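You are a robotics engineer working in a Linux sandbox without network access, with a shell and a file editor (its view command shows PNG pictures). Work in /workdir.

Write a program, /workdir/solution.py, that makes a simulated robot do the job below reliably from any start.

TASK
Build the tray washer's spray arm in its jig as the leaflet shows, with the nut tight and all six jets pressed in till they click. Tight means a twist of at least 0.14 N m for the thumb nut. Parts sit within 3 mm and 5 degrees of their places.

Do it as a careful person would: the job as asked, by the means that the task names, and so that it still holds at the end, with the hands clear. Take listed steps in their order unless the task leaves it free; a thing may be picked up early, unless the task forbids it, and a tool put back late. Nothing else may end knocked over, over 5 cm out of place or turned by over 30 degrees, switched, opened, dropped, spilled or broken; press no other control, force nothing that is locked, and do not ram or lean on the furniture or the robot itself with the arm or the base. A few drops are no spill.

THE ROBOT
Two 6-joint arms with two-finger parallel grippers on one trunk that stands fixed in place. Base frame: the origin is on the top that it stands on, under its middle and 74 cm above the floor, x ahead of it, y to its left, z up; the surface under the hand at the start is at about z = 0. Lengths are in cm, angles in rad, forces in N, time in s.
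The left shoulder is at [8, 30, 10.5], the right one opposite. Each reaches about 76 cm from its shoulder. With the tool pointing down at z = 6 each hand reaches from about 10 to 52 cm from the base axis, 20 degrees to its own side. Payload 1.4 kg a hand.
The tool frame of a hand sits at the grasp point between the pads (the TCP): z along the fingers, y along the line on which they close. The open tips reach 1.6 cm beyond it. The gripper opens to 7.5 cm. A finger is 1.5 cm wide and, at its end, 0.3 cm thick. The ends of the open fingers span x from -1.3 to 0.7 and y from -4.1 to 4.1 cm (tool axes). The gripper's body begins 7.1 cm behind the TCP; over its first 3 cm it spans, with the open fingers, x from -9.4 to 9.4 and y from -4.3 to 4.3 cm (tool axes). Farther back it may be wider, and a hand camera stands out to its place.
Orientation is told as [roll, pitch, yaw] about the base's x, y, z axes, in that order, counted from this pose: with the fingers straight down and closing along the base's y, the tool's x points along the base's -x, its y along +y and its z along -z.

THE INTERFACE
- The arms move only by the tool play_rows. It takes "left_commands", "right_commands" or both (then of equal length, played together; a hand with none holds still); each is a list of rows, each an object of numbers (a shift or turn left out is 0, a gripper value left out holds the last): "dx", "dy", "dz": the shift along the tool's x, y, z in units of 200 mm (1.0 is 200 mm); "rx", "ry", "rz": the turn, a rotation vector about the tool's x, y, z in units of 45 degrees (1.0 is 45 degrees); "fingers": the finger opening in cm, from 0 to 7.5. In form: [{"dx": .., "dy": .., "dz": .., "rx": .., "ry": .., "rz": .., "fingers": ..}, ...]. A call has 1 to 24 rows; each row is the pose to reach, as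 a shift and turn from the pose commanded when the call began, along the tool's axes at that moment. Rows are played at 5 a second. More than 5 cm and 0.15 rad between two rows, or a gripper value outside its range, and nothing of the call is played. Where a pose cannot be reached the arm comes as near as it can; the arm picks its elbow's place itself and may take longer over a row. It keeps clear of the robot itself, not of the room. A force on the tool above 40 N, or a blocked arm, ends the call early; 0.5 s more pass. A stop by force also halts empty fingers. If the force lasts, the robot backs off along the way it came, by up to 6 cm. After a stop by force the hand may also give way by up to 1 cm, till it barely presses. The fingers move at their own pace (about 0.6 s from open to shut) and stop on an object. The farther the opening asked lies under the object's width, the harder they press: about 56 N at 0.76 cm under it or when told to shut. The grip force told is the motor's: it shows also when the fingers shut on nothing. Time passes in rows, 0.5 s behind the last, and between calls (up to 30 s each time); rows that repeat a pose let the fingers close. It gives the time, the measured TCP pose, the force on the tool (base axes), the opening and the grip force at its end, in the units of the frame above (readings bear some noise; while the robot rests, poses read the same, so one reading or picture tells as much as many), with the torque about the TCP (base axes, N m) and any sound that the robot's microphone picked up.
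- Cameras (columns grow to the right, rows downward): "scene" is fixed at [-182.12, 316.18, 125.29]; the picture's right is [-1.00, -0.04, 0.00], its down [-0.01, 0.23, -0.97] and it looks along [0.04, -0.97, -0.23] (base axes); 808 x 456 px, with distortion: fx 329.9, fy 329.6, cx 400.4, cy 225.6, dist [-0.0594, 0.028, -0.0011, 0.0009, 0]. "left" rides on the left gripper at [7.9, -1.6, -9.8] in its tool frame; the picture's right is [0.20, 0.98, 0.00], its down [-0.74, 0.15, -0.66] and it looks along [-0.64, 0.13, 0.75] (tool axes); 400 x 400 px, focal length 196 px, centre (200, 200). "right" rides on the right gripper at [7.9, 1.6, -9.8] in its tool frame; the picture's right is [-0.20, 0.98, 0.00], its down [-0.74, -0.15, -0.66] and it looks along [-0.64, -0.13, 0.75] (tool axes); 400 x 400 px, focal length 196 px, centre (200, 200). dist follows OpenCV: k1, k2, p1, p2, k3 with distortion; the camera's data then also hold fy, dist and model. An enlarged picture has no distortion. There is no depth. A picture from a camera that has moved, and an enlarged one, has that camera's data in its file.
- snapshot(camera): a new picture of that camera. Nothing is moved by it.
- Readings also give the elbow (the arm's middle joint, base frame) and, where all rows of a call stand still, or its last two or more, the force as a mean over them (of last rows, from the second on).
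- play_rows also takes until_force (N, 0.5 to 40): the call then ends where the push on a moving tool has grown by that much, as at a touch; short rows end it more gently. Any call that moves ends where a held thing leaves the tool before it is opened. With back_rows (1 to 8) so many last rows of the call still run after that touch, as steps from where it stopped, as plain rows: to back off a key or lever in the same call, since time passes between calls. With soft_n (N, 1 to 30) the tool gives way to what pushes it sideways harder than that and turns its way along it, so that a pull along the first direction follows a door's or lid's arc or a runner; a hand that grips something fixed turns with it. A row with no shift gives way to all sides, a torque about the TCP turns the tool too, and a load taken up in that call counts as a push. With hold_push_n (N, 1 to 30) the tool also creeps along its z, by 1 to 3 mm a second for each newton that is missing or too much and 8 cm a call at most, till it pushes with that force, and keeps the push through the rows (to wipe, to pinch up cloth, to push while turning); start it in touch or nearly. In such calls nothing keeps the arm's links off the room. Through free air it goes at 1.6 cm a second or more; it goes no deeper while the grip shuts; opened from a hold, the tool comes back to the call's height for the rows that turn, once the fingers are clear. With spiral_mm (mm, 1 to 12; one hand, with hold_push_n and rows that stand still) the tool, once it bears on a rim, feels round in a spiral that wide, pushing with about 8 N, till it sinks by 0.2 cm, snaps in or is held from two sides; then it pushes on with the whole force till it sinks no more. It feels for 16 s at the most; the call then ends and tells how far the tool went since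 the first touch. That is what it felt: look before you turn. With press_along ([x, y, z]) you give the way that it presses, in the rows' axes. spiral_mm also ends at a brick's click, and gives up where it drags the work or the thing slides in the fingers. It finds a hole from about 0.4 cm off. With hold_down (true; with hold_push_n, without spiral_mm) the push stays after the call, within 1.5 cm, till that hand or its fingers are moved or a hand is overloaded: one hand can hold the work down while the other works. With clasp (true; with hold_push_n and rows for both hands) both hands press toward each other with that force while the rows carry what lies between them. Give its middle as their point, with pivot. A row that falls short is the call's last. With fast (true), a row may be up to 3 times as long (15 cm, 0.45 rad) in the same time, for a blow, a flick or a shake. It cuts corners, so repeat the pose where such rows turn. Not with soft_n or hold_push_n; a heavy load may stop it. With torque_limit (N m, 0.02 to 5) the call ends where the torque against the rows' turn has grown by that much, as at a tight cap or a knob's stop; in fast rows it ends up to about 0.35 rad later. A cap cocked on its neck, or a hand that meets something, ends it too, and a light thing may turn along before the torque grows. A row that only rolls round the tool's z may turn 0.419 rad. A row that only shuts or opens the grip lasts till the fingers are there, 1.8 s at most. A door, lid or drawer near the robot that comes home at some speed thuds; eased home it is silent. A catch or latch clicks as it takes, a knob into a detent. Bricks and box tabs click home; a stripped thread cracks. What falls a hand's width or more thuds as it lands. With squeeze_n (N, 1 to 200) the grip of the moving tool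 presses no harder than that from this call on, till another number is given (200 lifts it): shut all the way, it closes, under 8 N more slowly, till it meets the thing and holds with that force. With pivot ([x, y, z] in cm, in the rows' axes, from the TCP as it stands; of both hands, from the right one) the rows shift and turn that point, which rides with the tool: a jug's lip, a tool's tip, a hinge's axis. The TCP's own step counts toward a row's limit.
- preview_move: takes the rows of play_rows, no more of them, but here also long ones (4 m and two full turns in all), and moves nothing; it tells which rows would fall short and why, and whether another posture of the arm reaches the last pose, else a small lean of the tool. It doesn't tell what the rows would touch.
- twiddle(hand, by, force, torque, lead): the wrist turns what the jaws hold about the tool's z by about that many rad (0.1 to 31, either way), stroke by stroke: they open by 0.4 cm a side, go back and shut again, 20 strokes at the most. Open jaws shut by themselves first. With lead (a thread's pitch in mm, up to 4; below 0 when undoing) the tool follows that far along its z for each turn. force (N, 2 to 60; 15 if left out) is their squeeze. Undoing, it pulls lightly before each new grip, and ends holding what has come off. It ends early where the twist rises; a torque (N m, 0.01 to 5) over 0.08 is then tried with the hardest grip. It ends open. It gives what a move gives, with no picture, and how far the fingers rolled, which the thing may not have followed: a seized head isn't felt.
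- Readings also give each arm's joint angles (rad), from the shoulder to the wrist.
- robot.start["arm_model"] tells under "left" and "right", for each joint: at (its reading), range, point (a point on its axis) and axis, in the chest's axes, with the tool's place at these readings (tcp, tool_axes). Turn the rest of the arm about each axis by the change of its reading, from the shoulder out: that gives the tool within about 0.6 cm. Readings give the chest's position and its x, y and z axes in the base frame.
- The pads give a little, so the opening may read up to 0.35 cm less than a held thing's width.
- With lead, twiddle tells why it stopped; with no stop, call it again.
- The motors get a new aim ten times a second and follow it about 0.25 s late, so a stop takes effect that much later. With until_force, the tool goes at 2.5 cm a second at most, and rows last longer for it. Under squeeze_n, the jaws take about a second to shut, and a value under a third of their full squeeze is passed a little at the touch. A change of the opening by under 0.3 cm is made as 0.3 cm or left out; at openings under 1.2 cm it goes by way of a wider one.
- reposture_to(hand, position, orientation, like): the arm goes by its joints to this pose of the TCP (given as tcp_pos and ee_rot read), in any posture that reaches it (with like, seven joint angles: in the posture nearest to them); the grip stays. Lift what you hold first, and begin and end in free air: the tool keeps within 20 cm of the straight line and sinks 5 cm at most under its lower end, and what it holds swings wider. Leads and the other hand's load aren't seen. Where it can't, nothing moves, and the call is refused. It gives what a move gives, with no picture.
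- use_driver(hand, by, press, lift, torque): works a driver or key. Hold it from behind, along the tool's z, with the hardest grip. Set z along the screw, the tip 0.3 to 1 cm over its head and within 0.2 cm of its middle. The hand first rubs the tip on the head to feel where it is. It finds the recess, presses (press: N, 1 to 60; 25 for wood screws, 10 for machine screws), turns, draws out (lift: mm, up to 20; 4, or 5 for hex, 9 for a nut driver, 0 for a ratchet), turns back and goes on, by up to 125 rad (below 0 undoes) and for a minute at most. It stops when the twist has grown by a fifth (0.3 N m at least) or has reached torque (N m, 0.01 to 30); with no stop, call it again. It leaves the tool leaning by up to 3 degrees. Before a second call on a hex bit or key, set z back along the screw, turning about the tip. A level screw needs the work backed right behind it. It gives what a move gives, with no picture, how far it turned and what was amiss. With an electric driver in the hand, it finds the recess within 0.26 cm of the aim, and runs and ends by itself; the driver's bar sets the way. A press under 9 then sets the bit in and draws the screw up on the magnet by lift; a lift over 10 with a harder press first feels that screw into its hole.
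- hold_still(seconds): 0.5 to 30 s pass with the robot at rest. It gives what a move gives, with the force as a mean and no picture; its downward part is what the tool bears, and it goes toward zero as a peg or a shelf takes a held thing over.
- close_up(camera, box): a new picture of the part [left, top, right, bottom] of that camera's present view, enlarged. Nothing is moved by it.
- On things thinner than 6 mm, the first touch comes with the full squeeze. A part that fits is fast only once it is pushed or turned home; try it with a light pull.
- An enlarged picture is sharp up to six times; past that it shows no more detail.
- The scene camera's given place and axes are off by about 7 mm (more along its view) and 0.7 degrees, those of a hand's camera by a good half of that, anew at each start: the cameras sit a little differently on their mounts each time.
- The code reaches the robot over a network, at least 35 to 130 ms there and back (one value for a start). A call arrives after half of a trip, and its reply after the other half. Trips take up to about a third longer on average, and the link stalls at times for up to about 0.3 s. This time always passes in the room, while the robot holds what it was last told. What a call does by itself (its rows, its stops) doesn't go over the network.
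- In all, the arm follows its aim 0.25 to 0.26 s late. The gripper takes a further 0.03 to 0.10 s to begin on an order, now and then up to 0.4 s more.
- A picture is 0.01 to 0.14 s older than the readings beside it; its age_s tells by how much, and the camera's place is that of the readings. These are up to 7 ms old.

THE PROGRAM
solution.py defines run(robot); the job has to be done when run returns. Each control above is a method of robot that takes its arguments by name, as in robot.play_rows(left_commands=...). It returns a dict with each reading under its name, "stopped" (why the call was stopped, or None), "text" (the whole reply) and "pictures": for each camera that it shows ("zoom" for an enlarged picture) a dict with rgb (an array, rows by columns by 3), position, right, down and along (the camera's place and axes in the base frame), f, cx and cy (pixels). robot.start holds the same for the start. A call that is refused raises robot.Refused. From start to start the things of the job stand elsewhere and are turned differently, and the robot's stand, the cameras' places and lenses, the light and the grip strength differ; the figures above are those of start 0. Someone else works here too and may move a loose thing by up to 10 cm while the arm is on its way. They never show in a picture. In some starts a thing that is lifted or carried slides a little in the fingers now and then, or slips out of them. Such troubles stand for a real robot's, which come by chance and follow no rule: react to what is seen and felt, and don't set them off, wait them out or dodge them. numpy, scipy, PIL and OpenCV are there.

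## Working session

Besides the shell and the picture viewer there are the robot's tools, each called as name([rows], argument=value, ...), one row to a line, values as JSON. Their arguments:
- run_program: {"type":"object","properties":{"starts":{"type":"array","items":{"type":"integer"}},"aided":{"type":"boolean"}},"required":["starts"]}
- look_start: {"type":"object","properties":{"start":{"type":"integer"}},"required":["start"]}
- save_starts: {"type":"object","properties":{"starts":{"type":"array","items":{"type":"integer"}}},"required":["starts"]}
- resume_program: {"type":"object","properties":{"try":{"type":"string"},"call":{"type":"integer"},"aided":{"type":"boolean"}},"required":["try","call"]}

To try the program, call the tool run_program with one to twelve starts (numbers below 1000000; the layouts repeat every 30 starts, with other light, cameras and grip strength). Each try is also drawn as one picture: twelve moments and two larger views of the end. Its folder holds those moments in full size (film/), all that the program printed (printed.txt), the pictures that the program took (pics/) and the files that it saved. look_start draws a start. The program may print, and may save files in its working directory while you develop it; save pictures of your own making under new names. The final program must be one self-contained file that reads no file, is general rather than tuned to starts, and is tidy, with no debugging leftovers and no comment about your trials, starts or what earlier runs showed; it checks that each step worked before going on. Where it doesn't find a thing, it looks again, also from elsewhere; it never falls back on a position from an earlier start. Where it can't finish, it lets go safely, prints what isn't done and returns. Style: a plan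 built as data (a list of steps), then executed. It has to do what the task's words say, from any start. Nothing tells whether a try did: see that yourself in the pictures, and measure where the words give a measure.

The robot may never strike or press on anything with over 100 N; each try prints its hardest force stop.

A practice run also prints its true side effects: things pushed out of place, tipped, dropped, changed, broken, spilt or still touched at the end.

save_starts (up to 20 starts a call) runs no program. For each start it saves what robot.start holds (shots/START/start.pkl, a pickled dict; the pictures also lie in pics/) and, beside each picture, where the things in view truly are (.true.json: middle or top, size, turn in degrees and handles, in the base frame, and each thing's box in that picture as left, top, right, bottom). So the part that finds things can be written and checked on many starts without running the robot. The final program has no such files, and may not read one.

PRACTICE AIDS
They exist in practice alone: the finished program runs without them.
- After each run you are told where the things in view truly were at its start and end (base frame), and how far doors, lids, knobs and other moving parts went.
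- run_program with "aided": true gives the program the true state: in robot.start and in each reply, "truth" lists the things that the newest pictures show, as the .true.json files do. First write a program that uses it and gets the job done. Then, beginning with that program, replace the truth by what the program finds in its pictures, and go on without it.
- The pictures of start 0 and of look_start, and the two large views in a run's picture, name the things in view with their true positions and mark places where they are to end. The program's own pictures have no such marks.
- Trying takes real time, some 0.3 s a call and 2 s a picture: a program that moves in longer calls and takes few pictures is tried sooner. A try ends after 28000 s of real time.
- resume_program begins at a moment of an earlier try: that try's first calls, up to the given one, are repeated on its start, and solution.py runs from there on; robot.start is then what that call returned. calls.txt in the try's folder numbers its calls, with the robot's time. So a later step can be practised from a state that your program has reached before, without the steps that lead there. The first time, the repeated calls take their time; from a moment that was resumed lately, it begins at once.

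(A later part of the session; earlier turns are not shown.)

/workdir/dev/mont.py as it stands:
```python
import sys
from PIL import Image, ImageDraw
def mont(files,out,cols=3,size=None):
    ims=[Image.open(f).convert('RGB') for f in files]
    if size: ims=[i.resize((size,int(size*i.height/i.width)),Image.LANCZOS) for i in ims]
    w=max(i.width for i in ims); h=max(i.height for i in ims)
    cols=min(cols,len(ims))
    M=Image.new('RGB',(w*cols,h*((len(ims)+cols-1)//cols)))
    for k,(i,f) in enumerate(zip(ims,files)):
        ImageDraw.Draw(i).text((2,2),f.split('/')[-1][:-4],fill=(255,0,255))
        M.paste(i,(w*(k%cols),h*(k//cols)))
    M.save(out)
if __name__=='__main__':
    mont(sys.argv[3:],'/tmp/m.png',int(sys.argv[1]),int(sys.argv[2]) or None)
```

run_program(starts=[116,117,118,119,121,122,124,125,126,127,128,129])

```text
start 116: the program ran to its end; ended at 1383 s after 1080 calls; force stops 0; side effects: none; picture: runs/054_start116/film.png
truly, at the start (base frame, cm): brass axle middle [48.0, -28.1, 3.4], turned -37.0 degrees; bearing ring middle [41.0, -16.4, 0.6], turned -19.0 degrees; spray tube middle [21.6, -6.8, 1.3], turned -92.0 degrees; end stopper middle [40.3, 20.0, 1.0], turned 169.0 degrees; end stopper middle [37.3, -23.0, 1.0], turned 14.0 degrees; thumb nut middle [39.9, -37.2, 0.8], turned 151.0 degrees; blue jet middle [39.6, 12.6, 1.0], turned -62.0 degrees; jet holder middle [27.5, 30.0, 1.2], turned -90.0 degrees; leaflet middle [57.3, 0.9, 13.3], turned -90.0 degrees
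truly, at the end (base frame, cm): brass axle middle [32.5, -1.0, 4.6], turned 0.0 degrees; bearing ring middle [32.6, -1.0, 3.2], turned -49.0 degrees; spray tube middle [32.5, -0.9, 5.1], turned -90.0 degrees; end stopper middle [32.4, 16.3, 5.1], turned 90.0 degrees; thumb nut middle [32.5, -1.0, 7.3], turned 101.0 degrees; blue jet middle [32.5, -6.4, 6.9], turned -154.0 degrees; blue jet middle [32.4, 9.6, 6.9], turned 174.0 degrees; blue jet middle [32.5, 4.6, 6.9], turned -174.0 degrees; blue jet middle [32.5, -11.4, 6.9], turned 143.0 degrees; red jet middle [32.4, 15.3, 6.5], turned -135.0 degrees; jet holder middle [27.5, 30.0, 1.2], turned -90.0 degrees
The spray arm is built.

start 117: the program ran to its end; ended at 1297 s after 996 calls; force stops 0; side effects: none; picture: runs/054_start117/film.png
truly, at the start (base frame, cm): brass axle middle [7.5, 9.3, 3.4], turned 146.0 degrees; bearing ring middle [24.8, -24.3, 0.6], turned -10.0 degrees; spray tube middle [22.0, 9.0, 1.3], turned -90.0 degrees; end stopper middle [40.1, 45.2, 1.0], turned -163.0 degrees; end stopper middle [43.4, -3.1, 1.0], turned -112.0 degrees; thumb nut middle [15.7, -27.6, 0.8], turned 13.0 degrees; blue jet middle [41.8, 39.7, 1.0], turned 117.0 degrees; blue jet middle [17.3, 2.6, 1.0], turned -54.0 degrees; blue jet middle [26.0, 16.7, 1.0], turned -120.0 degrees; blue jet middle [27.7, 24.3, 0.9], turned 109.0 degrees; red jet middle [21.2, 54.6, 1.1], turned 79.0 degrees; red jet middle [39.8, 29.0, 1.1], turned -140.0 degrees; jet holder middle [27.5, 40.0, 1.2], turned -90.0 degrees; leaflet middle [59.2, 14.3, 13.3], turned -83.0 degrees
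truly, at the end (base frame, cm): brass axle middle [32.5, 8.9, 4.6], turned 180.0 degrees; bearing ring middle [32.5, 9.0, 3.2], turned -6.0 degrees; spray tube middle [32.5, 8.9, 5.1], turned -90.0 degrees; end stopper middle [32.4, 26.1, 5.1], turned 90.0 degrees; end stopper middle [32.6, -8.3, 5.1], turned -90.0 degrees; thumb nut middle [32.5, 8.9, 7.3], turned 82.0 degrees; blue jet middle [32.5, 14.4, 6.9], turned -143.0 degrees; blue jet middle [32.5, 3.4, 6.9], turned 158.0 degrees; blue jet middle [32.6, -1.6, 6.9], turned 150.0 degrees; blue jet middle [32.5, 19.4, 6.9], turned -120.0 degrees; red jet middle [32.6, -7.3, 6.5], turned -165.0 degrees; red jet middle [32.4, 25.1, 6.5], turned 90.0 degrees; jet holder middle [27.5, 40.0, 1.2], turned -90.0 degrees
The spray arm is built.

start 118: the program ran to its end; ended at 1302 s after 1017 calls; force stops 0; side effects: none; picture: runs/054_start118/film.png
truly, at the start (base frame, cm): bearing ring middle [40.3, -34.4, 0.6], turned -50.0 degrees; spray tube middle [38.8, -11.8, 1.3], turned 86.0 degrees; end stopper middle [44.5, 30.2, 1.0], turned -66.0 degrees; blue jet middle [30.4, 33.3, 1.0], turned -121.0 degrees; red jet middle [37.6, 30.4, 1.1], turned -84.0 degrees; jet holder middle [27.5, 20.0, 1.2], turned -90.0 degrees; leaflet middle [54.1, -8.6, 13.3], turned -94.0 degrees
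truly, at the end (base frame, cm): spray tube middle [32.5, -10.9, 5.1], turned 90.0 degrees; end stopper middle [32.5, -28.1, 5.1], turned -90.0 degrees; red jet middle [32.5, -27.1, 6.4], turned -104.0 degrees; jet holder middle [27.5, 20.0, 1.2], turned -90.0 degrees
The spray arm is built.

start 119: the program ran to its end; ended at 1253 s after 994 calls; force stops 0; side effects: none; picture: runs/054_start119/film.png
truly, at the start (base frame, cm): brass axle middle [36.8, -40.5, 3.4], turned -108.0 degrees; bearing ring middle [19.4, -59.8, 0.6], turned 6.0 degrees; spray tube middle [24.5, -19.3, 1.3], turned -96.0 degrees; end stopper middle [52.3, 6.6, 1.0], turned -151.0 degrees; end stopper middle [28.6, -49.8, 1.0], turned 42.0 degrees; thumb nut middle [7.0, -53.0, 0.8], turned 160.0 degrees; blue jet middle [16.9, -14.2, 1.0], turned -141.0 degrees; blue jet middle [35.9, -9.0, 2.2], turned 167.0 degrees; blue jet middle [36.3, -4.6, 1.0], turned 64.0 degrees; blue jet middle [19.8, 13.4, 1.0], turned 18.0 degrees; red jet middle [14.4, -6.8, 1.1], turned 50.0 degrees; red jet middle [13.3, 17.9, 1.1], turned -119.0 degrees; leaflet middle [58.6, -20.3, 13.3], turned -103.0 degrees; jet holder middle [27.5, 10.0, 1.2], turned -90.0 degrees
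truly, at the end (base frame, cm): brass axle middle [32.5, -21.0, 4.6], turned -90.0 degrees; bearing ring middle [32.5, -21.0, 3.2], turned 96.0 degrees; spray tube middle [32.5, -21.0, 5.1], turned -90.0 degrees; end stopper middle [32.5, -3.8, 5.1], turned 90.0 degrees; end stopper middle [32.4, -38.2, 5.1], turned -90.0 degrees; thumb nut middle [32.5, -21.0, 7.3], turned 76.0 degrees; blue jet middle [32.5, -26.5, 7.0], turned 140.0 degrees; blue jet middle [32.5, -10.5, 6.9], turned 128.0 degrees; blue jet middle [32.5, -15.5, 6.9], turned 66.0 degrees; blue jet middle [32.4, -31.5, 6.9], turned -130.0 degrees; red jet middle [32.4, -37.2, 6.4], turned -104.0 degrees; red jet middle [32.5, -4.8, 6.4], turned 67.0 degrees; jet holder middle [27.5, 10.0, 1.2], turned -90.0 degrees
The spray arm is built.

start 121: the program ran to its end; ended at 1370 s after 1060 calls; force stops 0; side effects: none; picture: runs/054_start121/film.png
truly, at the start (base frame, cm): brass axle middle [26.3, -36.0, 3.4], turned 103.0 degrees; spray tube middle [36.2, -17.4, 1.3], turned 90.0 degrees; end stopper middle [33.8, -43.6, 1.0], turned -4.0 degrees; blue jet middle [39.7, 14.4, 1.0], turned 19.0 degrees; jet holder middle [22.5, 15.0, 1.2], turned -90.0 degrees; leaflet middle [55.9, -10.0, 13.3], turned -93.0 degrees
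truly, at the end (base frame, cm): spray tube middle [27.6, -16.0, 5.1], turned 90.0 degrees; end stopper middle [27.6, -33.2, 5.1], turned -90.0 degrees; red jet middle [27.5, -32.2, 6.4], turned -104.0 degrees; jet holder middle [22.5, 15.0, 1.2], turned -90.0 degrees
The spray arm is built.

start 122: the program ran to its end; ended at 1402 s after 1093 calls; force stops 0; side effects: none; picture: runs/054_start122/film.png
truly, at the start (base frame, cm): bearing ring middle [36.5, -14.9, 0.6], turned 74.0 degrees; spray tube middle [24.4, 1.6, 1.3], turned -83.0 degrees; end stopper middle [35.3, -21.3, 1.0], turned -50.0 degrees; blue jet middle [31.8, 23.5, 1.0], turned -159.0 degrees; blue jet middle [36.3, 34.7, 1.0], turned 101.0 degrees; blue jet middle [37.9, 41.7, 1.0], turned 126.0 degrees; jet holder middle [27.5, 35.0, 1.2], turned -90.0 degrees; leaflet middle [55.2, 12.5, 13.3], turned -89.0 degrees
truly, at the end (base frame, cm): brass axle middle [32.5, 4.0, 4.6], turned -180.0 degrees; bearing ring middle [32.5, 3.9, 3.2], turned 59.0 degrees; spray tube middle [32.5, 4.0, 5.1], turned -90.0 degrees; end stopper middle [32.6, 21.2, 5.1], turned 90.0 degrees; thumb nut middle [32.5, 4.0, 7.3], turned 87.0 degrees; blue jet middle [32.5, 9.5, 6.9], turned -173.0 degrees; blue jet middle [32.5, -1.5, 6.9], turned -166.0 degrees; blue jet middle [32.5, -6.5, 6.9], turned -165.0 degrees; blue jet middle [32.5, 14.5, 6.9], turned 165.0 degrees; red jet middle [32.6, 20.2, 6.5], turned -128.0 degrees; jet holder middle [27.5, 35.0, 1.2], turned -90.0 degrees
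The spray arm is built.

start 124: the program ran to its end; ended at 1299 s after 957 calls; force stops 0; side effects: none; picture: runs/054_start124/film.png
truly, at the start (base frame, cm): brass axle middle [41.1, -35.1, 3.4], turned -12.0 degrees; spray tube middle [18.9, -50.1, 1.3], turned -1.0 degrees; end stopper middle [42.7, 7.6, 1.0], turned -24.0 degrees; end stopper middle [42.3, -20.7, 1.0], turned 114.0 degrees; leaflet middle [61.1, -15.7, 13.3], turned -95.0 degrees; jet holder middle [19.7, 9.6, 1.2], turned -90.0 degrees
truly, at the end (base frame, cm): spray tube middle [32.5, -21.0, 5.1], turned 90.0 degrees; end stopper middle [32.5, -3.8, 5.1], turned 90.0 degrees; end stopper middle [32.5, -38.2, 5.1], turned -90.0 degrees; blue jet middle [4.6, -3.7, 0.9], turned -134.0 degrees; red jet middle [14.5, -12.5, 1.1], turned -74.0 degrees; red jet middle [23.9, 25.1, 1.1], turned 15.0 degrees; jet holder middle [19.7, 9.6, 1.2], turned -90.0 degrees
Stopped, as no hand can take the blue jet. Not done: press a blue jet in; press a red jet in; press a red jet in; take the hands clear

start 125: the program ran to its end; ended at 1432 s after 1101 calls; force stops 0; side effects: none; picture: runs/054_start125/film.png
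truly, at the start (base frame, cm): brass axle middle [37.3, -28.2, 3.4], turned 92.0 degrees; spray tube middle [20.9, -7.3, 1.3], turned -93.0 degrees; end stopper middle [41.4, -17.0, 1.0], turned 18.0 degrees; blue jet middle [45.0, 28.5, 1.0], turned 132.0 degrees; red jet middle [39.8, 27.3, 1.1], turned -110.0 degrees; jet holder middle [27.5, 25.0, 1.2], turned -90.0 degrees; leaflet middle [58.7, -6.5, 13.3], turned -99.0 degrees
truly, at the end (base frame, cm): brass axle middle [32.5, -6.1, 4.6], turned -180.0 degrees; bearing ring middle [32.5, -6.1, 3.2], turned -149.0 degrees; spray tube middle [32.5, -6.1, 5.1], turned -90.0 degrees; end stopper middle [32.6, 11.1, 5.1], turned 90.0 degrees; thumb nut middle [32.5, -6.1, 7.3], turned 42.0 degrees; blue jet middle [32.5, -0.6, 6.9], turned 173.0 degrees; blue jet middle [32.6, 4.4, 6.9], turned -151.0 degrees; red jet middle [32.6, 10.1, 6.5], turned 87.0 degrees; jet holder middle [27.5, 25.0, 1.2], turned -90.0 degrees
The spray arm is built.

start 126: the program ran to its end; ended at 1487 s after 1156 calls; force stops 0; side effects: none; picture: runs/054_start126/film.png
truly, at the start (base frame, cm): bearing ring middle [45.4, -44.2, 0.6], turned 113.0 degrees; spray tube middle [23.2, -22.8, 1.3], turned -71.0 degrees; end stopper middle [51.8, 29.1, 1.0], turned -17.0 degrees; thumb nut middle [41.4, -28.3, 0.8], turned 26.0 degrees; blue jet middle [34.1, -15.2, 2.1], turned -132.0 degrees; red jet middle [45.6, -8.5, 1.1], turned -79.0 degrees; red jet middle [37.7, 20.6, 1.1], turned 177.0 degrees; jet holder middle [27.5, 20.0, 1.2], turned -90.0 degrees; leaflet middle [61.2, -11.2, 13.3], turned -86.0 degrees
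truly, at the end (base frame, cm): brass axle middle [32.5, -11.0, 4.6], turned 90.0 degrees; bearing ring middle [32.5, -11.0, 3.2], turned 173.0 degrees; spray tube middle [32.5, -11.1, 5.1], turned 90.0 degrees; end stopper middle [32.4, 6.1, 5.1], turned 90.0 degrees; end stopper middle [32.5, -28.3, 5.1], turned -90.0 degrees; thumb nut middle [32.5, -11.0, 7.3], turned -81.0 degrees; blue jet middle [32.4, -0.6, 6.9], turned 157.0 degrees; blue jet middle [32.5, -16.6, 6.9], turned -135.0 degrees; blue jet middle [32.5, -5.6, 6.9], turned -127.0 degrees; red jet middle [32.5, -27.2, 6.4], turned -124.0 degrees; red jet middle [32.4, 5.1, 6.5], turned -164.0 degrees; jet holder middle [27.5, 20.0, 1.2], turned -90.0 degrees
The spray arm is built.

start 127: the program ran to its end; ended at 1456 s after 1166 calls; force stops 0; side effects: none; picture: runs/054_start127/film.png
truly, at the start (base frame, cm): bearing ring middle [40.4, -42.9, 0.6], turned -9.0 degrees; spray tube middle [21.7, -8.4, 1.3], turned -90.0 degrees; end stopper middle [10.2, -0.2, 1.0], turned 110.0 degrees; end stopper middle [48.6, -35.5, 1.0], turned 52.0 degrees; thumb nut middle [12.8, -19.3, 0.8], turned -100.0 degrees; blue jet middle [35.0, 37.1, 1.0], turned -170.0 degrees; blue jet middle [43.1, -6.0, 1.0], turned -147.0 degrees; blue jet middle [46.5, 20.4, 1.0], turned 148.0 degrees; blue jet middle [40.0, 7.1, 1.0], turned 171.0 degrees; red jet middle [38.0, 24.2, 1.1], turned 135.0 degrees; red jet middle [53.7, 19.0, 1.1], turned -141.0 degrees; jet holder middle [27.5, 25.0, 1.2], turned -90.0 degrees; leaflet middle [53.9, -8.5, 13.3], turned -88.0 degrees
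truly, at the end (base frame, cm): brass axle middle [32.5, -5.9, 4.6], turned 90.0 degrees; bearing ring middle [32.6, -5.9, 3.2], turned 22.0 degrees; spray tube middle [32.5, -5.9, 5.1], turned -90.0 degrees; end stopper middle [32.6, -23.1, 5.1], turned -90.0 degrees; end stopper middle [32.4, 11.3, 5.1], turned 90.0 degrees; thumb nut middle [32.5, -5.9, 7.3], turned 173.0 degrees; blue jet middle [32.5, -11.4, 6.9], turned -174.0 degrees; blue jet middle [32.5, -16.4, 6.9], turned 159.0 degrees; blue jet middle [32.5, -0.4, 6.9], turned -172.0 degrees; blue jet middle [32.4, 4.6, 6.9], turned 176.0 degrees; red jet middle [32.4, 10.3, 6.4], turned -146.0 degrees; red jet middle [32.6, -22.1, 6.5], turned -134.0 degrees; jet holder middle [27.5, 25.0, 1.2], turned -90.0 degrees
The spray arm is built.

start 128: the program ran to its end; ended at 1481 s after 1179 calls; force stops 0; side effects: none; picture: runs/054_start128/film.png
truly, at the start (base frame, cm): spray tube middle [16.2, 15.5, 1.3], turned -88.0 degrees; end stopper middle [34.9, -15.1, 1.0], turned 110.0 degrees; thumb nut middle [41.0, -8.6, 0.8], turned 154.0 degrees; blue jet middle [34.0, 18.0, 2.2], turned 22.0 degrees; blue jet middle [45.2, 13.6, 1.0], turned -71.0 degrees; red jet middle [37.7, 25.0, 1.1], turned 137.0 degrees; jet holder middle [27.5, 40.0, 1.2], turned -90.0 degrees; leaflet middle [59.9, 13.1, 13.3], turned -89.0 degrees
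truly, at the end (base frame, cm): brass axle middle [32.5, 8.9, 4.6], turned -90.0 degrees; bearing ring middle [32.5, 9.0, 3.2], turned 159.0 degrees; spray tube middle [32.5, 8.9, 5.1], turned -90.0 degrees; end stopper middle [32.6, -8.3, 5.1], turned -90.0 degrees; thumb nut middle [32.5, 8.9, 7.3], turned -66.0 degrees; blue jet middle [32.6, -1.6, 6.9], turned -143.0 degrees; blue jet middle [32.6, 3.4, 6.9], turned 169.0 degrees; red jet middle [32.6, -7.3, 6.5], turned 12.0 degrees; jet holder middle [27.5, 40.0, 1.2], turned -90.0 degrees
The spray arm is built.

start 129: the program ran to its end; ended at 1347 s after 1073 calls; force stops 0; side effects: none; picture: runs/054_start129/film.png
truly, at the start (base frame, cm): bearing ring middle [48.9, -15.5, 0.6], turned -132.0 degrees; spray tube middle [20.2, 17.0, 1.3], turned -96.0 degrees; end stopper middle [43.2, 42.6, 1.0], turned -128.0 degrees; blue jet middle [41.1, 26.6, 1.0], turned -94.0 degrees; blue jet middle [41.7, 54.9, 1.0], turned -56.0 degrees; red jet middle [41.5, 49.8, 1.1], turned 16.0 degrees; leaflet middle [57.7, 14.3, 13.3], turned -102.0 degrees; jet holder middle [26.0, 49.5, 1.2], turned -94.0 degrees
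truly, at the end (base frame, cm): brass axle middle [32.5, 19.0, 4.6], turned -90.0 degrees; bearing ring middle [32.5, 18.9, 3.2], turned -40.0 degrees; spray tube middle [32.5, 18.9, 5.1], turned 90.0 degrees; end stopper middle [32.6, 1.7, 5.1], turned -90.0 degrees; thumb nut middle [32.5, 19.0, 7.3], turned -96.0 degrees; blue jet middle [32.5, 8.4, 6.9], turned -113.0 degrees; blue jet middle [32.5, 13.4, 6.9], turned -136.0 degrees; blue jet middle [32.5, 24.4, 6.9], turned 179.0 degrees; red jet middle [32.6, 2.7, 6.5], turned -171.0 degrees; jet holder middle [26.0, 49.5, 1.2], turned -94.0 degrees
The spray arm is built.
```

View /workdir/runs/054_start124/film.png

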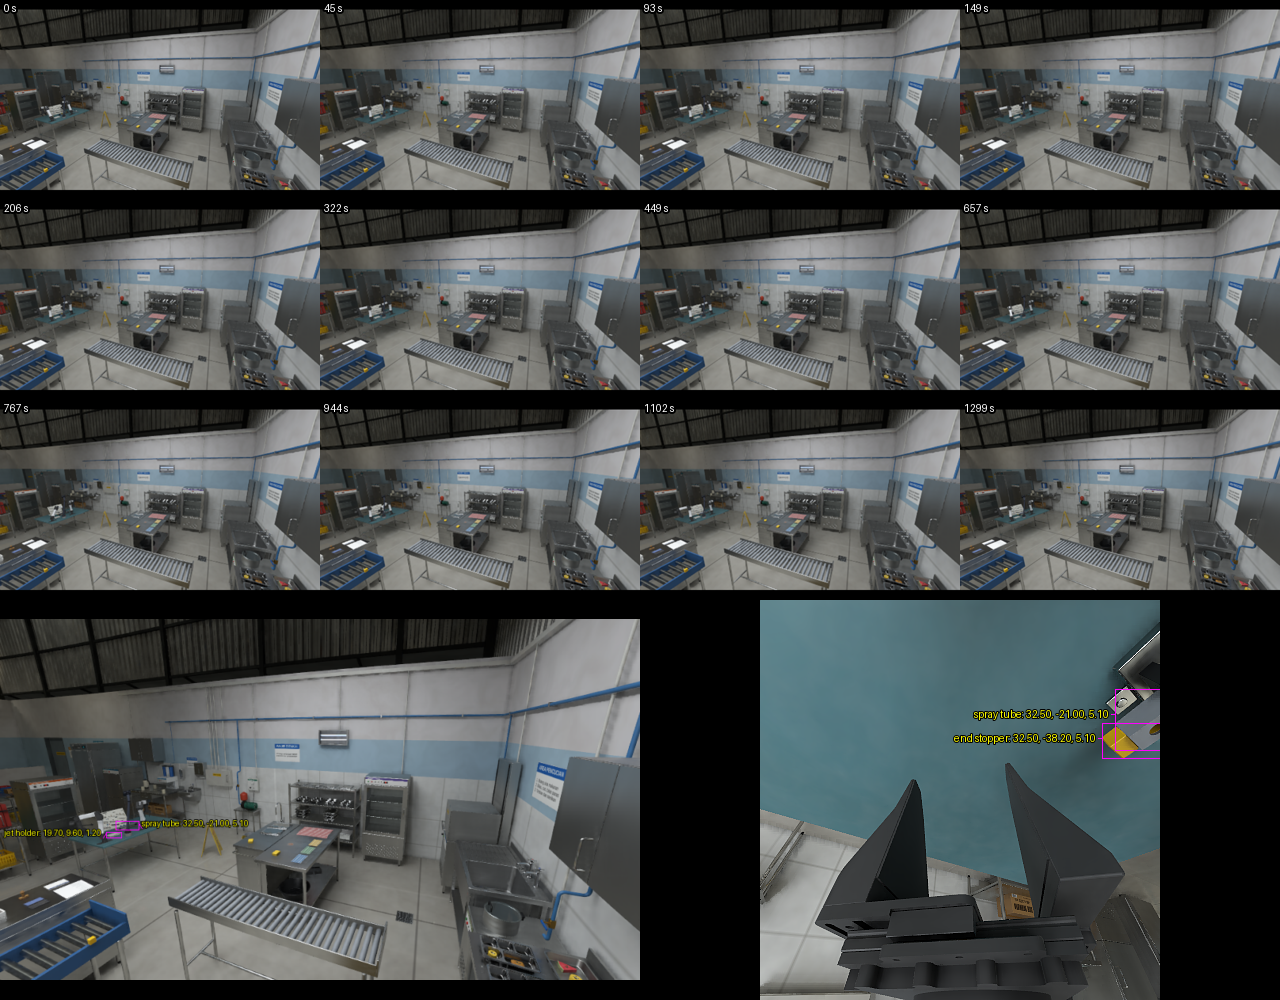

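```bash
cd /workdir; ls runs/054_start124 runs/054_start124/film; ls runs/054_start124/pics | wc -l; tail -40 runs/054_start124/calls.txt | tr '\n' ';'; cat dev/pp2.py
```

```text
runs/054_start124:
calls.txt
film
film.png
pics
printed.txt
solution.py

runs/054_start124/film:
00_0s.png
01_45s.png
02_93s.png
03_149s.png
04_206s.png
05_322s.png
06_449s.png
07_657s.png
08_767s.png
09_944s.png
10_1102s.png
11_1299s.png
458
912 1185.2 s play_rows;913 1186.2 s play_rows;914 1186.3 s snapshot;915 1186.4 s close_up;916 1192.6 s play_rows;917 1193.4 s play_rows;918 1199.2 s play_rows;919 1204.2 s play_rows;920 1206.1 s play_rows;921 1206.2 s snapshot;922 1206.3 s close_up;923 1213.6 s play_rows;924 1217.2 s play_rows;925 1220.5 s play_rows;926 1225.9 s play_rows;927 1229.9 s play_rows;928 1230.0 s snapshot;929 1230.1 s close_up;930 1236.8 s play_rows;931 1239.8 s play_rows;932 1245.7 s play_rows;933 1250.7 s play_rows;934 1251.5 s play_rows;935 1252.5 s play_rows;936 1252.6 s snapshot;937 1252.7 s close_up;938 1260.1 s play_rows;939 1263.3 s play_rows;940 1266.7 s play_rows;941 1272.0 s play_rows;942 1275.4 s play_rows;943 1276.3 s play_rows;944 1276.4 s snapshot;945 1276.5 s close_up;946 1283.8 s play_rows;947 1288.0 s play_rows;948 1289.0 s play_rows;949 1289.1 s snapshot;950 1289.3 s close_up;951 1299.2 s play_rows;import sys,glob,os
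# pp2.py RUN : call number -> picture file, from calls.txt
d='/workdir/runs/%s/'%sys.argv[1]
files=sorted((f for f in glob.glob(d+'pics/*.png') if not os.path.basename(f).startswith('000')),key=lambda f:int(os.path.basename(f).split('_')[0]))
a,b=int(sys.argv[2]),int(sys.argv[3]); step=int(sys.argv[4]) if len(sys.argv)>4 else 1
out=[]
for l in open(d+'calls.txt'):
    w=l.split()
    if w[0].isdigit() and w[3] in('snapshot','close_up'):
        f=files.pop(0)
        if a<=int(w[0])<=b: out.append(f)
print(' '.join(out[::step]))
```

```bash
cd /workdir && cat src/f_planning.py | sed -n 1,374p
```

```text
# ------------------------------------------------------------------------------------------------
# Grasps, seats, and the choice among them
# ------------------------------------------------------------------------------------------------

DOWN = turn(Y * PI)
LIFT = 3.5                                      # the straight way down to a grasp and up from it

LEANS = (0, -0.2, 0.2, -0.4, 0.4, -0.6, 0.6, -0.75)     # above 0 the camera is lifted
OUTSTRETCHED = -0.85                            # a lean for what is otherwise out of reach

# tool is the tool's pose in the thing's frame, laid its pose in the frame of a spot on the table
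# when it lays the thing down there.  A square grasp turns the thing into line with the pads.
Grasp = collections.namedtuple("Grasp", "tool laid width cost square")


def tool_at(x, y, z, yaw, lean):
    """The pose of a tool with its pads at a point, or as low as its fingers' ends may go."""
    hand = DOWN @ turn(Y * lean) @ pose(-PAD)
    ends = carry(hand, [(FINGER[0, 1], 0, TIP), (FINGER[0, 2], 0, TIP)])
    return spot_at(x, y, yaw, max(z, 0.25 - ends[:, 2].min())) @ hand


def span(points, margin=0.0):
    """Of points in the tool's frame, those that the fingers meet on either side as they shut."""
    back = TIP + margin - points[:, 2]
    points = points[(back > 0) & (points[:, 0] < FINGER[0, 1] + margin) & (
        points[:, 0] > np.interp(back, FINGER[:, 0], FINGER[:, 2]) - margin)]
    y = points[:, 1] if len(points) else np.zeros(0)
    return points[y < y.min(initial=9) + 0.06], points[y > y.max(initial=-9) - 0.06]


@functools.lru_cache(maxsize=None)
def grasps(kind):
    """The grasps with which a part that lies in its usual way can be fitted."""
    yaws, both, rest = np.arange(24) * PI / 12, (0, PI), RESTS[kind][0]
    if kind in ("axle", "ring", "nut"):
        z, width = {"axle": (3.4, 1.6), "ring": (0.6, 3.4), "nut": (1.1, 3.04)}[kind]
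        ways = [(0, yaw, lean, 0) for yaw in yaws for lean in LEANS[:1 if kind == "nut" else 5]]
    elif kind == "tube":
        z, width = TUBE_SIDE / 2, TUBE_SIDE
        ways = [(x, yaw, lean, abs(x) / 3) for x in (0, -2.5, 2.5, -5, 5) for yaw in both
                for lean in LEANS[:5]]
    elif kind == "stopper":
        z, width = 0.94, 2.56
        ways = [(x, PI, lean, 0) for x, lean in ((-1.12, 0.4), (-1.06, 0.2), (-0.97, 0), (-1.25, -0.2))]
        ways += [(-1.5, PI, -0.38, 0.4), (-1.36, 0, -0.4, 0.2), (-1.19, 0, -0.5, 0),
                 (-1.05, 0, -0.6, 0.2)]
    else:
        z, width = JETS[kind]["radius"], 2 * JETS[kind]["radius"]
        ways = [(0.3, PI, lean, 2.2 + 4 * lean) for lean in (-0.55, -0.65, -0.73)]
    found = [(tool_at(x, 0, z, yaw, lean), cost + 1.5 * lean ** 2) for x, yaw, lean, cost in ways]
    return [Grasp(inv(rest) @ tool, tool, width, cost, True) for tool, cost in found]


def righted(kind, rest, tool, yaw, lean):
    """The pose of a tool that sets a toppled thing down so that it falls toward its usual rest; None
    if there is none.  The tube is rolled over an edge, the others are tipped between the pads."""
    shape, spot = SHAPES[kind], turn(Z * yaw)
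    turns = ([turn(X * roll) for roll in (-1, 1)] if kind == "tube"
             else [turn(spot[:3, 1] * (end - lean)) for end in LEANS])
    tip = min(turns, key=lambda rotation: off_rest(kind, rotation @ rest))
    gain = {"tube": 0.95, "ring": 0.7, "nut": 1.3 if rest[2, 2] < -0.5 else 0.95}.get(kind, 1.15)
    if off_rest(kind, tip @ rest) > max(off_rest(kind, rest) - gain, 0.12):
        return None
    x, y, _ = carry(tip @ rest, shape.middle)
    return shift(-x, -y, -carry(tip @ rest, shape.corners)[:, 2].min()) @ tip @ tool


@functools.lru_cache(maxsize=None)
def pinches(kind, number):
    """Grasps from all sides of a thing in one of its rests: those that serve to lay it somewhere
    else as it is, and those that tip it over toward its usual rest."""
    shape, rest, plain, tipping = SHAPES[kind], RESTS[kind][number], [], []
    points, middle = carry(rest, shape.points), carry(rest, shape.middle)
    offsets = np.linspace(-0.66, 0.66, 7) * min(shape.half.max(), 12)
    rises = (0.6,) if kind == "tube" and number else (0, 0.35)
    cornered = kind == "stopper" or abs(rest[2, 2]) < 0.99
    for yaw, offset, rise, lean in itertools.product(np.arange(24) * PI / 12, offsets, rises,
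                                                     (*LEANS, OUTSTRETCHED)):
        x, y, _ = middle + offset * turn(Z * yaw)[:3, 0]
        tool = tool_at(x, y, middle[2] + rise, yaw, lean)
        local = carry(inv(tool), points)
        (near, far), wider = span(local, -0.1), span(local, 0.2)
        if min(len(near), len(far)) == 0:
            continue
        low, high = wider[0][:, 1].min(), wider[1][:, 1].max()
        width, along = far[:, 1].max() - near[:, 1].min(), tool[:3, :3].T @ turn(Z * yaw)[:3, 0]
        apart = max((near @ along).min() - (far @ along).max(),
                    (far @ along).min() - (near @ along).max(), 0)
        slant = max(apart / max(width, 0.1), (high - low - width) / 0.6)
        if not 1.2 < width < 6 or slant > 0.55:
            continue
        tool = tool @ shift(y=(low + high) / 2)
        slant = max(slant, 0.6 * cornered * abs(np.sin(2 * yaw)))
        cost = 0.2 + 1.5 * lean ** 2 + 2 * rise + 4 * slant + 0.3 * abs(offset) + 0.1 * width
        cost += 3 * (lean == OUTSTRETCHED)
        plain.append(Grasp(inv(rest) @ tool, tool, high - low, cost, False))
        laid = righted(kind, rest, tool, yaw, lean) if number else None
        if laid is not None:
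            tipping.append(plain[-1]._replace(laid=laid))
    return plain, tipping


class Seat:
    """Where a part ends: its pose on a base, about the axis of a pivot, and how it gets there.

    The part may be turned about its z by any of the turns, and goes in along way, a direction in
    its frame.  clear, mouth and stop are lengths before the end: there it is free of everything,
    there it has to be in line, and there a light push ends.  A firm fit goes on under a hard push."""

    def __init__(self, base, place, turns, way, clear, mouth=None, stop=0.0, pivot=None, firm=False):
        self.base, self.pivot, self.place, self.turns = base, pivot or base, place, turns
        self.way, self.clear, self.mouth, self.stop = way, clear, mouth or clear, stop
        self.firm, self.limit = firm, 0.12 if firm else stop + min((self.mouth - stop) / 2, 0.7)

    def pose(self, angle, before=0.0):
        frame = pose(self.pivot.pose[:3, 3], self.base.pose[:3, :3])
        return frame @ self.place @ turn(Z * angle) @ pose(-before * self.way)

    @property
    def direction(self):
        return self.pose(0)[:3, :3] @ self.way

    def way_left(self, thing):
        return (self.pose(0) - thing.pose)[:3, 3] @ self.direction

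    @property
    def things(self):
        return list(dict.fromkeys([self.base, self.pivot]))


def seats_for(scene, kind):
    """The seats of a kind of part that are still free."""
    jig, axle, tube = (scene.one(name) for name in ("jig", "axle", "tube"))
    any_turn = np.arange(48 if kind in JETS else 24) * PI / (24 if kind in JETS else 12)
    if kind == "axle":
        seats = [Seat(jig, shift(z=PLATE), np.arange(4) * PI / 2, -Z, 1.0)]
    elif kind == "ring":
        seats = [Seat(jig, shift(z=1.4), any_turn, -Z, 5.4, 3.9, pivot=axle)]
    elif kind == "tube":
        seats = [Seat(jig, shift(z=SEAT - PLATE), (0, PI), -Z, 4.2, 2.7, pivot=axle)]
    elif kind == "nut":
        seats = [Seat(jig, shift(z=5.3), any_turn, -Z, 1.5, stop=0.75, pivot=axle)]
    elif kind == "stopper":
        seats = [Seat(tube, turn(Z * end) @ shift(-TUBE_END, 0, TUBE_SIDE / 2), (0,), X, PLUG,
                      stop=PLUG - 0.5, firm=True) for end in (0, PI)]
    else:
        length = JETS[kind]["length"]
        seats = [Seat(tube, shift(x, 0, TUBE_SIDE), any_turn, -Z, length, stop=length - 0.7, firm=True)
                 for x in HOLES[kind]]
    taken = [thing.pose[:3, 3] for thing in scene.fitted(kind)]
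    return [seat for seat in seats if all(norm(seat.pose(0)[:3, 3] - spot) > 2.5 for spot in taken)]


Move = collections.namedtuple("Move", "cost arm grasp spot")
NO_MOVE = Move(np.inf, None, None, None)


def cheapest(entries):
    return min(entries, key=lambda entry: entry[0])


class Planner:
    """Chooses the hand and the grasp for a part, and where to lay it down if none leads home."""

    def __init__(self, scene):
        self.scene = scene

    def rate(self, arm, tools, gaps, retreat, but, quick=False, push=None, leeway=0.0, margin=0.7):
        """The cost of bringing the tool to each pose from that pose plus a retreat; inf if it fails.
        Less room than a margin costs; with leeway the fingers may even seem to graze things."""
        away = tools.copy()
        away[:, :3, 3] += retreat
        joints, joints_away = arm.joints_for(tools), arm.joints_for(away)
        room = np.minimum(arm.chain.room(joints), arm.chain.room(joints_away))
        if push is not None:
            room = np.minimum(room, arm.chain.room(joints + arm.chain.lead(joints, push)) + 0.1)
        costs = np.where(room > 0.04 - 0.2 * leeway, 3.5 * ramp(room, 0.3, 0) ** 2, np.inf)
        if quick:
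            return costs
        gaps, least = np.broadcast_to(gaps, len(tools)), np.full(len(tools), np.inf)
        for postures, wider in ((joints, 0.7), (joints, 0), ((joints + joints_away) / 2, 0.7),
                                (joints_away, 0.7)):
            chosen = np.flatnonzero(np.isfinite(costs))
            for some in np.split(chosen, range(200, len(chosen), 200)) if len(chosen) else ():
                table, things = self.scene.clearance(arm, postures[some], gaps[some] + wider, but=but)
                least[some] = np.minimum(least[some], things)
                costs[some[(table < -0.05) | (things < 0.03 - leeway)]] = np.inf
        chosen = np.isfinite(costs)
        sight = carry((tools + away)[chosen] / 2, np.linspace(arm.mount.value[:3, 3], PAD, 12)[:-2])
        costs[chosen] += 4 * ramp(self.scene.room(sight, np.zeros(10), but), 0.6, 0)
        return costs + 3 * ramp(least, margin, 0) ** 2 + 10 * ramp(least, 0, -1)

    @staticmethod
    def leeway(thing):
        return min(0.12 * thing.setbacks, 0.5)

    def at_spots(self, arm, thing, spots, chosen, quick):
        """The costs of taking or laying down a thing, for each of the spots and grasps."""
        tools = spots[:, None] @ np.array([grasp.laid for grasp in chosen])
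        gaps = np.tile([grasp.width for grasp in chosen], len(spots))
        costs = self.rate(arm, tools.reshape(-1, 4, 4), gaps, LIFT * Z, [thing], quick)
        return costs.reshape(len(spots), -1)

    def at_seat(self, arm, thing, seat, holds, width, leeway=0.0):
        """The costs of fitting a thing, for each of the seat's turns and each hold."""
        tools = np.array([seat.pose(angle) for angle in seat.turns])[:, None] @ holds
        costs = self.rate(arm, tools.reshape(-1, 4, 4), width, -seat.direction * (seat.clear + 1.2),
                          [thing], push=28 * seat.direction if seat.firm else None,
                          leeway=leeway + self.leeway(thing), margin=0.35)
        return costs.reshape(len(tools), -1)

    def free_spots(self, thing):
        """Spots on the table to lay a thing down, and a cost for how crowded each is."""
        points = GRID[::7, ::7][cv2.erode(self.scene.table.astype(np.uint8),
                                          np.ones((31, 31)))[::7, ::7] > 0].astype(float)
        points = points[(points[:, 0] > 12) & (points[:, 0] < 52)]
        spots = np.array([spot_at(x, y, k * PI / 6) for x, y, _ in points for k in range(12)])
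        outline = carry(spots @ RESTS[thing.kind][0],
                        thing.shape.points[::1 + len(thing.shape.points) // 25])
        site = SITE.distance(carry(inv(self.scene.one("jig").pose), outline.reshape(-1, 3)))
        room = np.minimum(self.scene.room(outline, np.full(outline.shape[1], 2.0), [thing]) + 2,
                          site.reshape(len(spots), -1).min(1))
        return spots[room > 2], 1.5 * ramp(room[room > 2], 5, 2)

    def homeward(self, thing, seats):
        """The (cost, arm, grasp) of each way to fit a thing; without seats, a guess."""
        table, found = grasps(thing.kind), []
        holds = np.array([grasp.tool for grasp in table])
        for arm in self.scene.arms:
            costs = [self.at_seat(arm, thing, seat, holds, table[0].width).min(0) for seat in seats]
            costs = np.min(costs, axis=0) if seats else np.zeros(len(table))
            found += [(cost + grasp.cost, arm, grasp) for cost, grasp in zip(costs, table)]
        return found

    def first_seats(self, thing, seats):
        """Those of some seats whose filling bars the way to the others least."""
        def cost(seat):
            return min(cheapest(self.homeward(thing, [seat]))[0], 9)

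        costs, tolls = {seat: cost(seat) for seat in seats}, {}
        for seat in seats:
            self.scene.things.append(Thing(Belief(), thing.kind, seat.pose(0), 0.0))
            tolls[seat] = sum(cost(other) - costs[other] for other in seats if other is not seat)
            self.scene.things.pop()
        say("# seats", np.array(list(costs.values())), np.array(list(tolls.values())))
        return [seat for seat in seats if tolls[seat] < min(tolls.values()) + 0.7]

    def takes(self, thing, ways):
        """Adds to the (cost, arm, grasp) of some ways the cost of taking a thing where it lies."""
        found = []
        for arm in self.scene.arms:
            own = [way for way in ways if way[1] is arm and np.isfinite(way[0])]
            if own:
                holds = np.array([way[2].tool for way in own])
                costs = self.rate(arm, thing.pose @ holds, [way[2].width for way in own], LIFT * Z,
                                  [thing], leeway=self.leeway(thing))
                for hold in (hold for other, hold in thing.tried if other is arm):
                    costs += 2 * np.exp(-norm((holds - hold)[:, :3, :3], axis=(1, 2)) ** 2 / 0.3)
                found += [(way[0] + cost, *way[1:]) for way, cost in zip(own, costs)]
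        return found

    def plan(self, thing, seats=()):
        """The best Move toward one of the seats; without seats, toward a free spot."""
        onward, direct = self.homeward(thing, seats), NO_MOVE
        if seats and thing.rest == 0:
            direct = cheapest([NO_MOVE] + [Move(*way, None) for way in self.takes(thing, onward)])
        say("# plan", thing.kind, thing.rest, thing.middle, "home", cheapest(onward)[0], "direct",
            direct.cost)
        if direct.cost < 3 or np.isinf(cheapest(onward)[0]):
            return direct
        plain, tipping = ([(grasp.cost, arm, grasp) for arm in self.scene.arms for grasp in some]
                          for some in pinches(thing.kind, thing.rest))
        move = self.detour(thing, self.takes(thing, tipping if thing.rest else plain), onward)
        if thing.rest and move.arm is None:
            onward = [(cost, arm, grasp._replace(laid=RESTS[thing.kind][thing.rest] @ grasp.tool))
                      for cost, arm, grasp in tipping]
            move = self.detour(thing, self.takes(thing, plain), onward)
        return cheapest([move, direct])

    def detour(self, thing, ways, onward):
        """The best Move to a spot on the table, given the (cost, arm, grasp) of each way to hold a
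        thing now, and of each way to fit it."""
        spots, crowding = self.free_spots(thing)

        def legs(options, some, quick):
            rows = [(np.full(len(some), np.inf), None, None)]
            for arm in self.scene.arms:
                chosen = sorted((way for way in options if way[1] is arm and np.isfinite(way[0])),
                                key=lambda way: way[0])[:16]
                if chosen:
                    there = self.at_spots(arm, thing, spots[some], [way[2] for way in chosen], quick)
                    rows += [(way[0] + there[:, k], *way[1:]) for k, way in enumerate(chosen)]
            costs = np.array([row[0] for row in rows])
            return costs.min(0), [rows[k][1:] for k in costs.argmin(0)]

        def totals(some, quick):
            (first, how), (second, _) = legs(ways, some, quick), legs(onward, some, quick)
            nearer = 20 + 0.2 * norm(spots[some, :2, 3] - (25, 0), axis=1)
            way = 0.01 * norm(spots[some, :3, 3] - thing.middle, axis=1)
            return first + np.minimum(second, nearer) + crowding[some] + way + 2, how

        rough, best = totals(np.arange(len(spots)), True)[0], NO_MOVE
        order = np.argsort(rough)[:min(240, np.isfinite(rough).sum())]
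        for some in np.split(order, range(24, len(order), 24)) if len(order) else ():
            if rough[some[0]] > best.cost - 0.5:
                break
            costs, how = totals(some, False)
            k = costs.argmin()
            best = cheapest([best, Move(costs[k], *how[k], spots[some[k]])])
        say("# detour", best.cost, best.arm and (best.arm.name, best.spot[:2, 3], best.grasp.cost,
                                                 best.grasp.width))
        return best

    def stroke(self, nut, hold):
        """The arm that turns the nut best, and the turns of its stroke."""
        turns, found = -0.11 * np.arange(115), []
        tools = np.array([nut.seat.pose(angle) for angle in turns]) @ hold
        for arm in self.scene.arms:
            costs = self.rate(arm, tools, 4.0, Z, [nut, *self.scene.every("tube")],
                              leeway=0.25 + self.leeway(nut))
            free = np.isfinite(costs)
            for run in np.split(np.arange(len(turns)), np.flatnonzero(np.diff(free)) + 1):
                found.append((np.sum(costs[run] / 5 - 1), arm, turns[run[1:-2]]))
        return cheapest(found)[1:]

    def opening(self, arm, thing, grasp):
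        """The opening of the fingers that leaves the most room to a thing and its neighbours."""
        spare = np.arange(0.4, 2.1, 0.2)
        joints = np.tile(arm.joints_for(thing.pose @ grasp.tool), (len(spare), 1))
        room = self.scene.clearance(arm, joints, grasp.width + spare, but=[thing])[1]
        return min(grasp.width + spare[np.minimum(room + 0.1, spare / 2).argmax()], 7.5)

    def best_seat(self, arm, thing, seats):
        """The (cost, seat, turn) at which a held thing is fitted best."""
        found = []
        for seat in seats:
            costs = self.at_seat(arm, thing, seat, inv(thing.value)[None], arm.gap, 0.2)[:, 0]
            found.append((costs.min(), seat, seat.turns[costs.argmin()]))
        return cheapest(found)

    def viewpoint(self, thing, earlier=(), distances=(7, 10, 15, 20)):
        """The arm, and the pose of its tool, that give a good look at a thing, and another than
        from some earlier places."""
        leans = (0, 0.3, -0.3, 0.6, -0.6, 0.9, -0.9)
        options = list(itertools.product(np.arange(16) * PI / 8, leans, distances))
        tools = np.array([pose(thing.middle) @ turn(Z * yaw) @ DOWN @ turn(Y * lean)
                          @ shift(-1.5, 0, -distance) for yaw, lean, distance in options])
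        found, outline = [], carry(thing.pose, thing.shape.points[::1 + len(thing.shape.points) // 40])
        for arm in self.scene.arms:
            joints = arm.joints_for(tools)
            usable = np.flatnonzero(arm.chain.room(joints) > 0.05)
            if not len(usable):
                continue
            room = np.min(self.scene.clearance(arm, joints[usable], 6.0), axis=0)
            for k in usable[room > 1.5]:
                eye = (tools[k] @ arm.mount.value)[:3, 3]
                hidden = sum(other.shape.hides(carry(inv(other.pose), outline),
                                               carry(inv(other.pose), eye), -0.05).mean()
                             for other in self.scene.things if other is not thing
                             and norm(other.middle - thing.middle) < other.shape.radius + 8)
                ray = unit(eye - thing.middle)
                alike = sum(ramp(ray @ unit(place - thing.middle), 0.7, 1) for place in earlier)
                if thing.kind == "tube" and "tube" in self.scene.fallen:
                    hidden += ramp(abs(np.cross(thing.pose[:3, 0], ray)[2]), 0.55, 0.2)
                found.append((0.15 * options[k][2] + 4 * abs(ray[2] - 0.9) + 6 * hidden + 5 * alike
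                              + 0.2 * abs(joints[k] - arm.joints).max(), arm, tools[k]))
        for _, arm, tool in sorted(found, key=lambda entry: entry[0])[:24:4]:
            if self.route(arm, arm.joints_for(tool), 7.5, None) is not None:
                return arm, tool
        return None, None
```

```bash
cd /workdir && python dev/mont.py 6 260 $(python dev/pp2.py 054_start124 770 960 | tr ' ' '\n' | tail -60 | awk 'NR%2==0' | tr '\n' ' '); ls runs/ | grep -E "start(4|34|64|94)$"
```

```text
011_start4
017_start4
031_start4
032_start4
034_start4
035_start4
038_start64
046_start94
```

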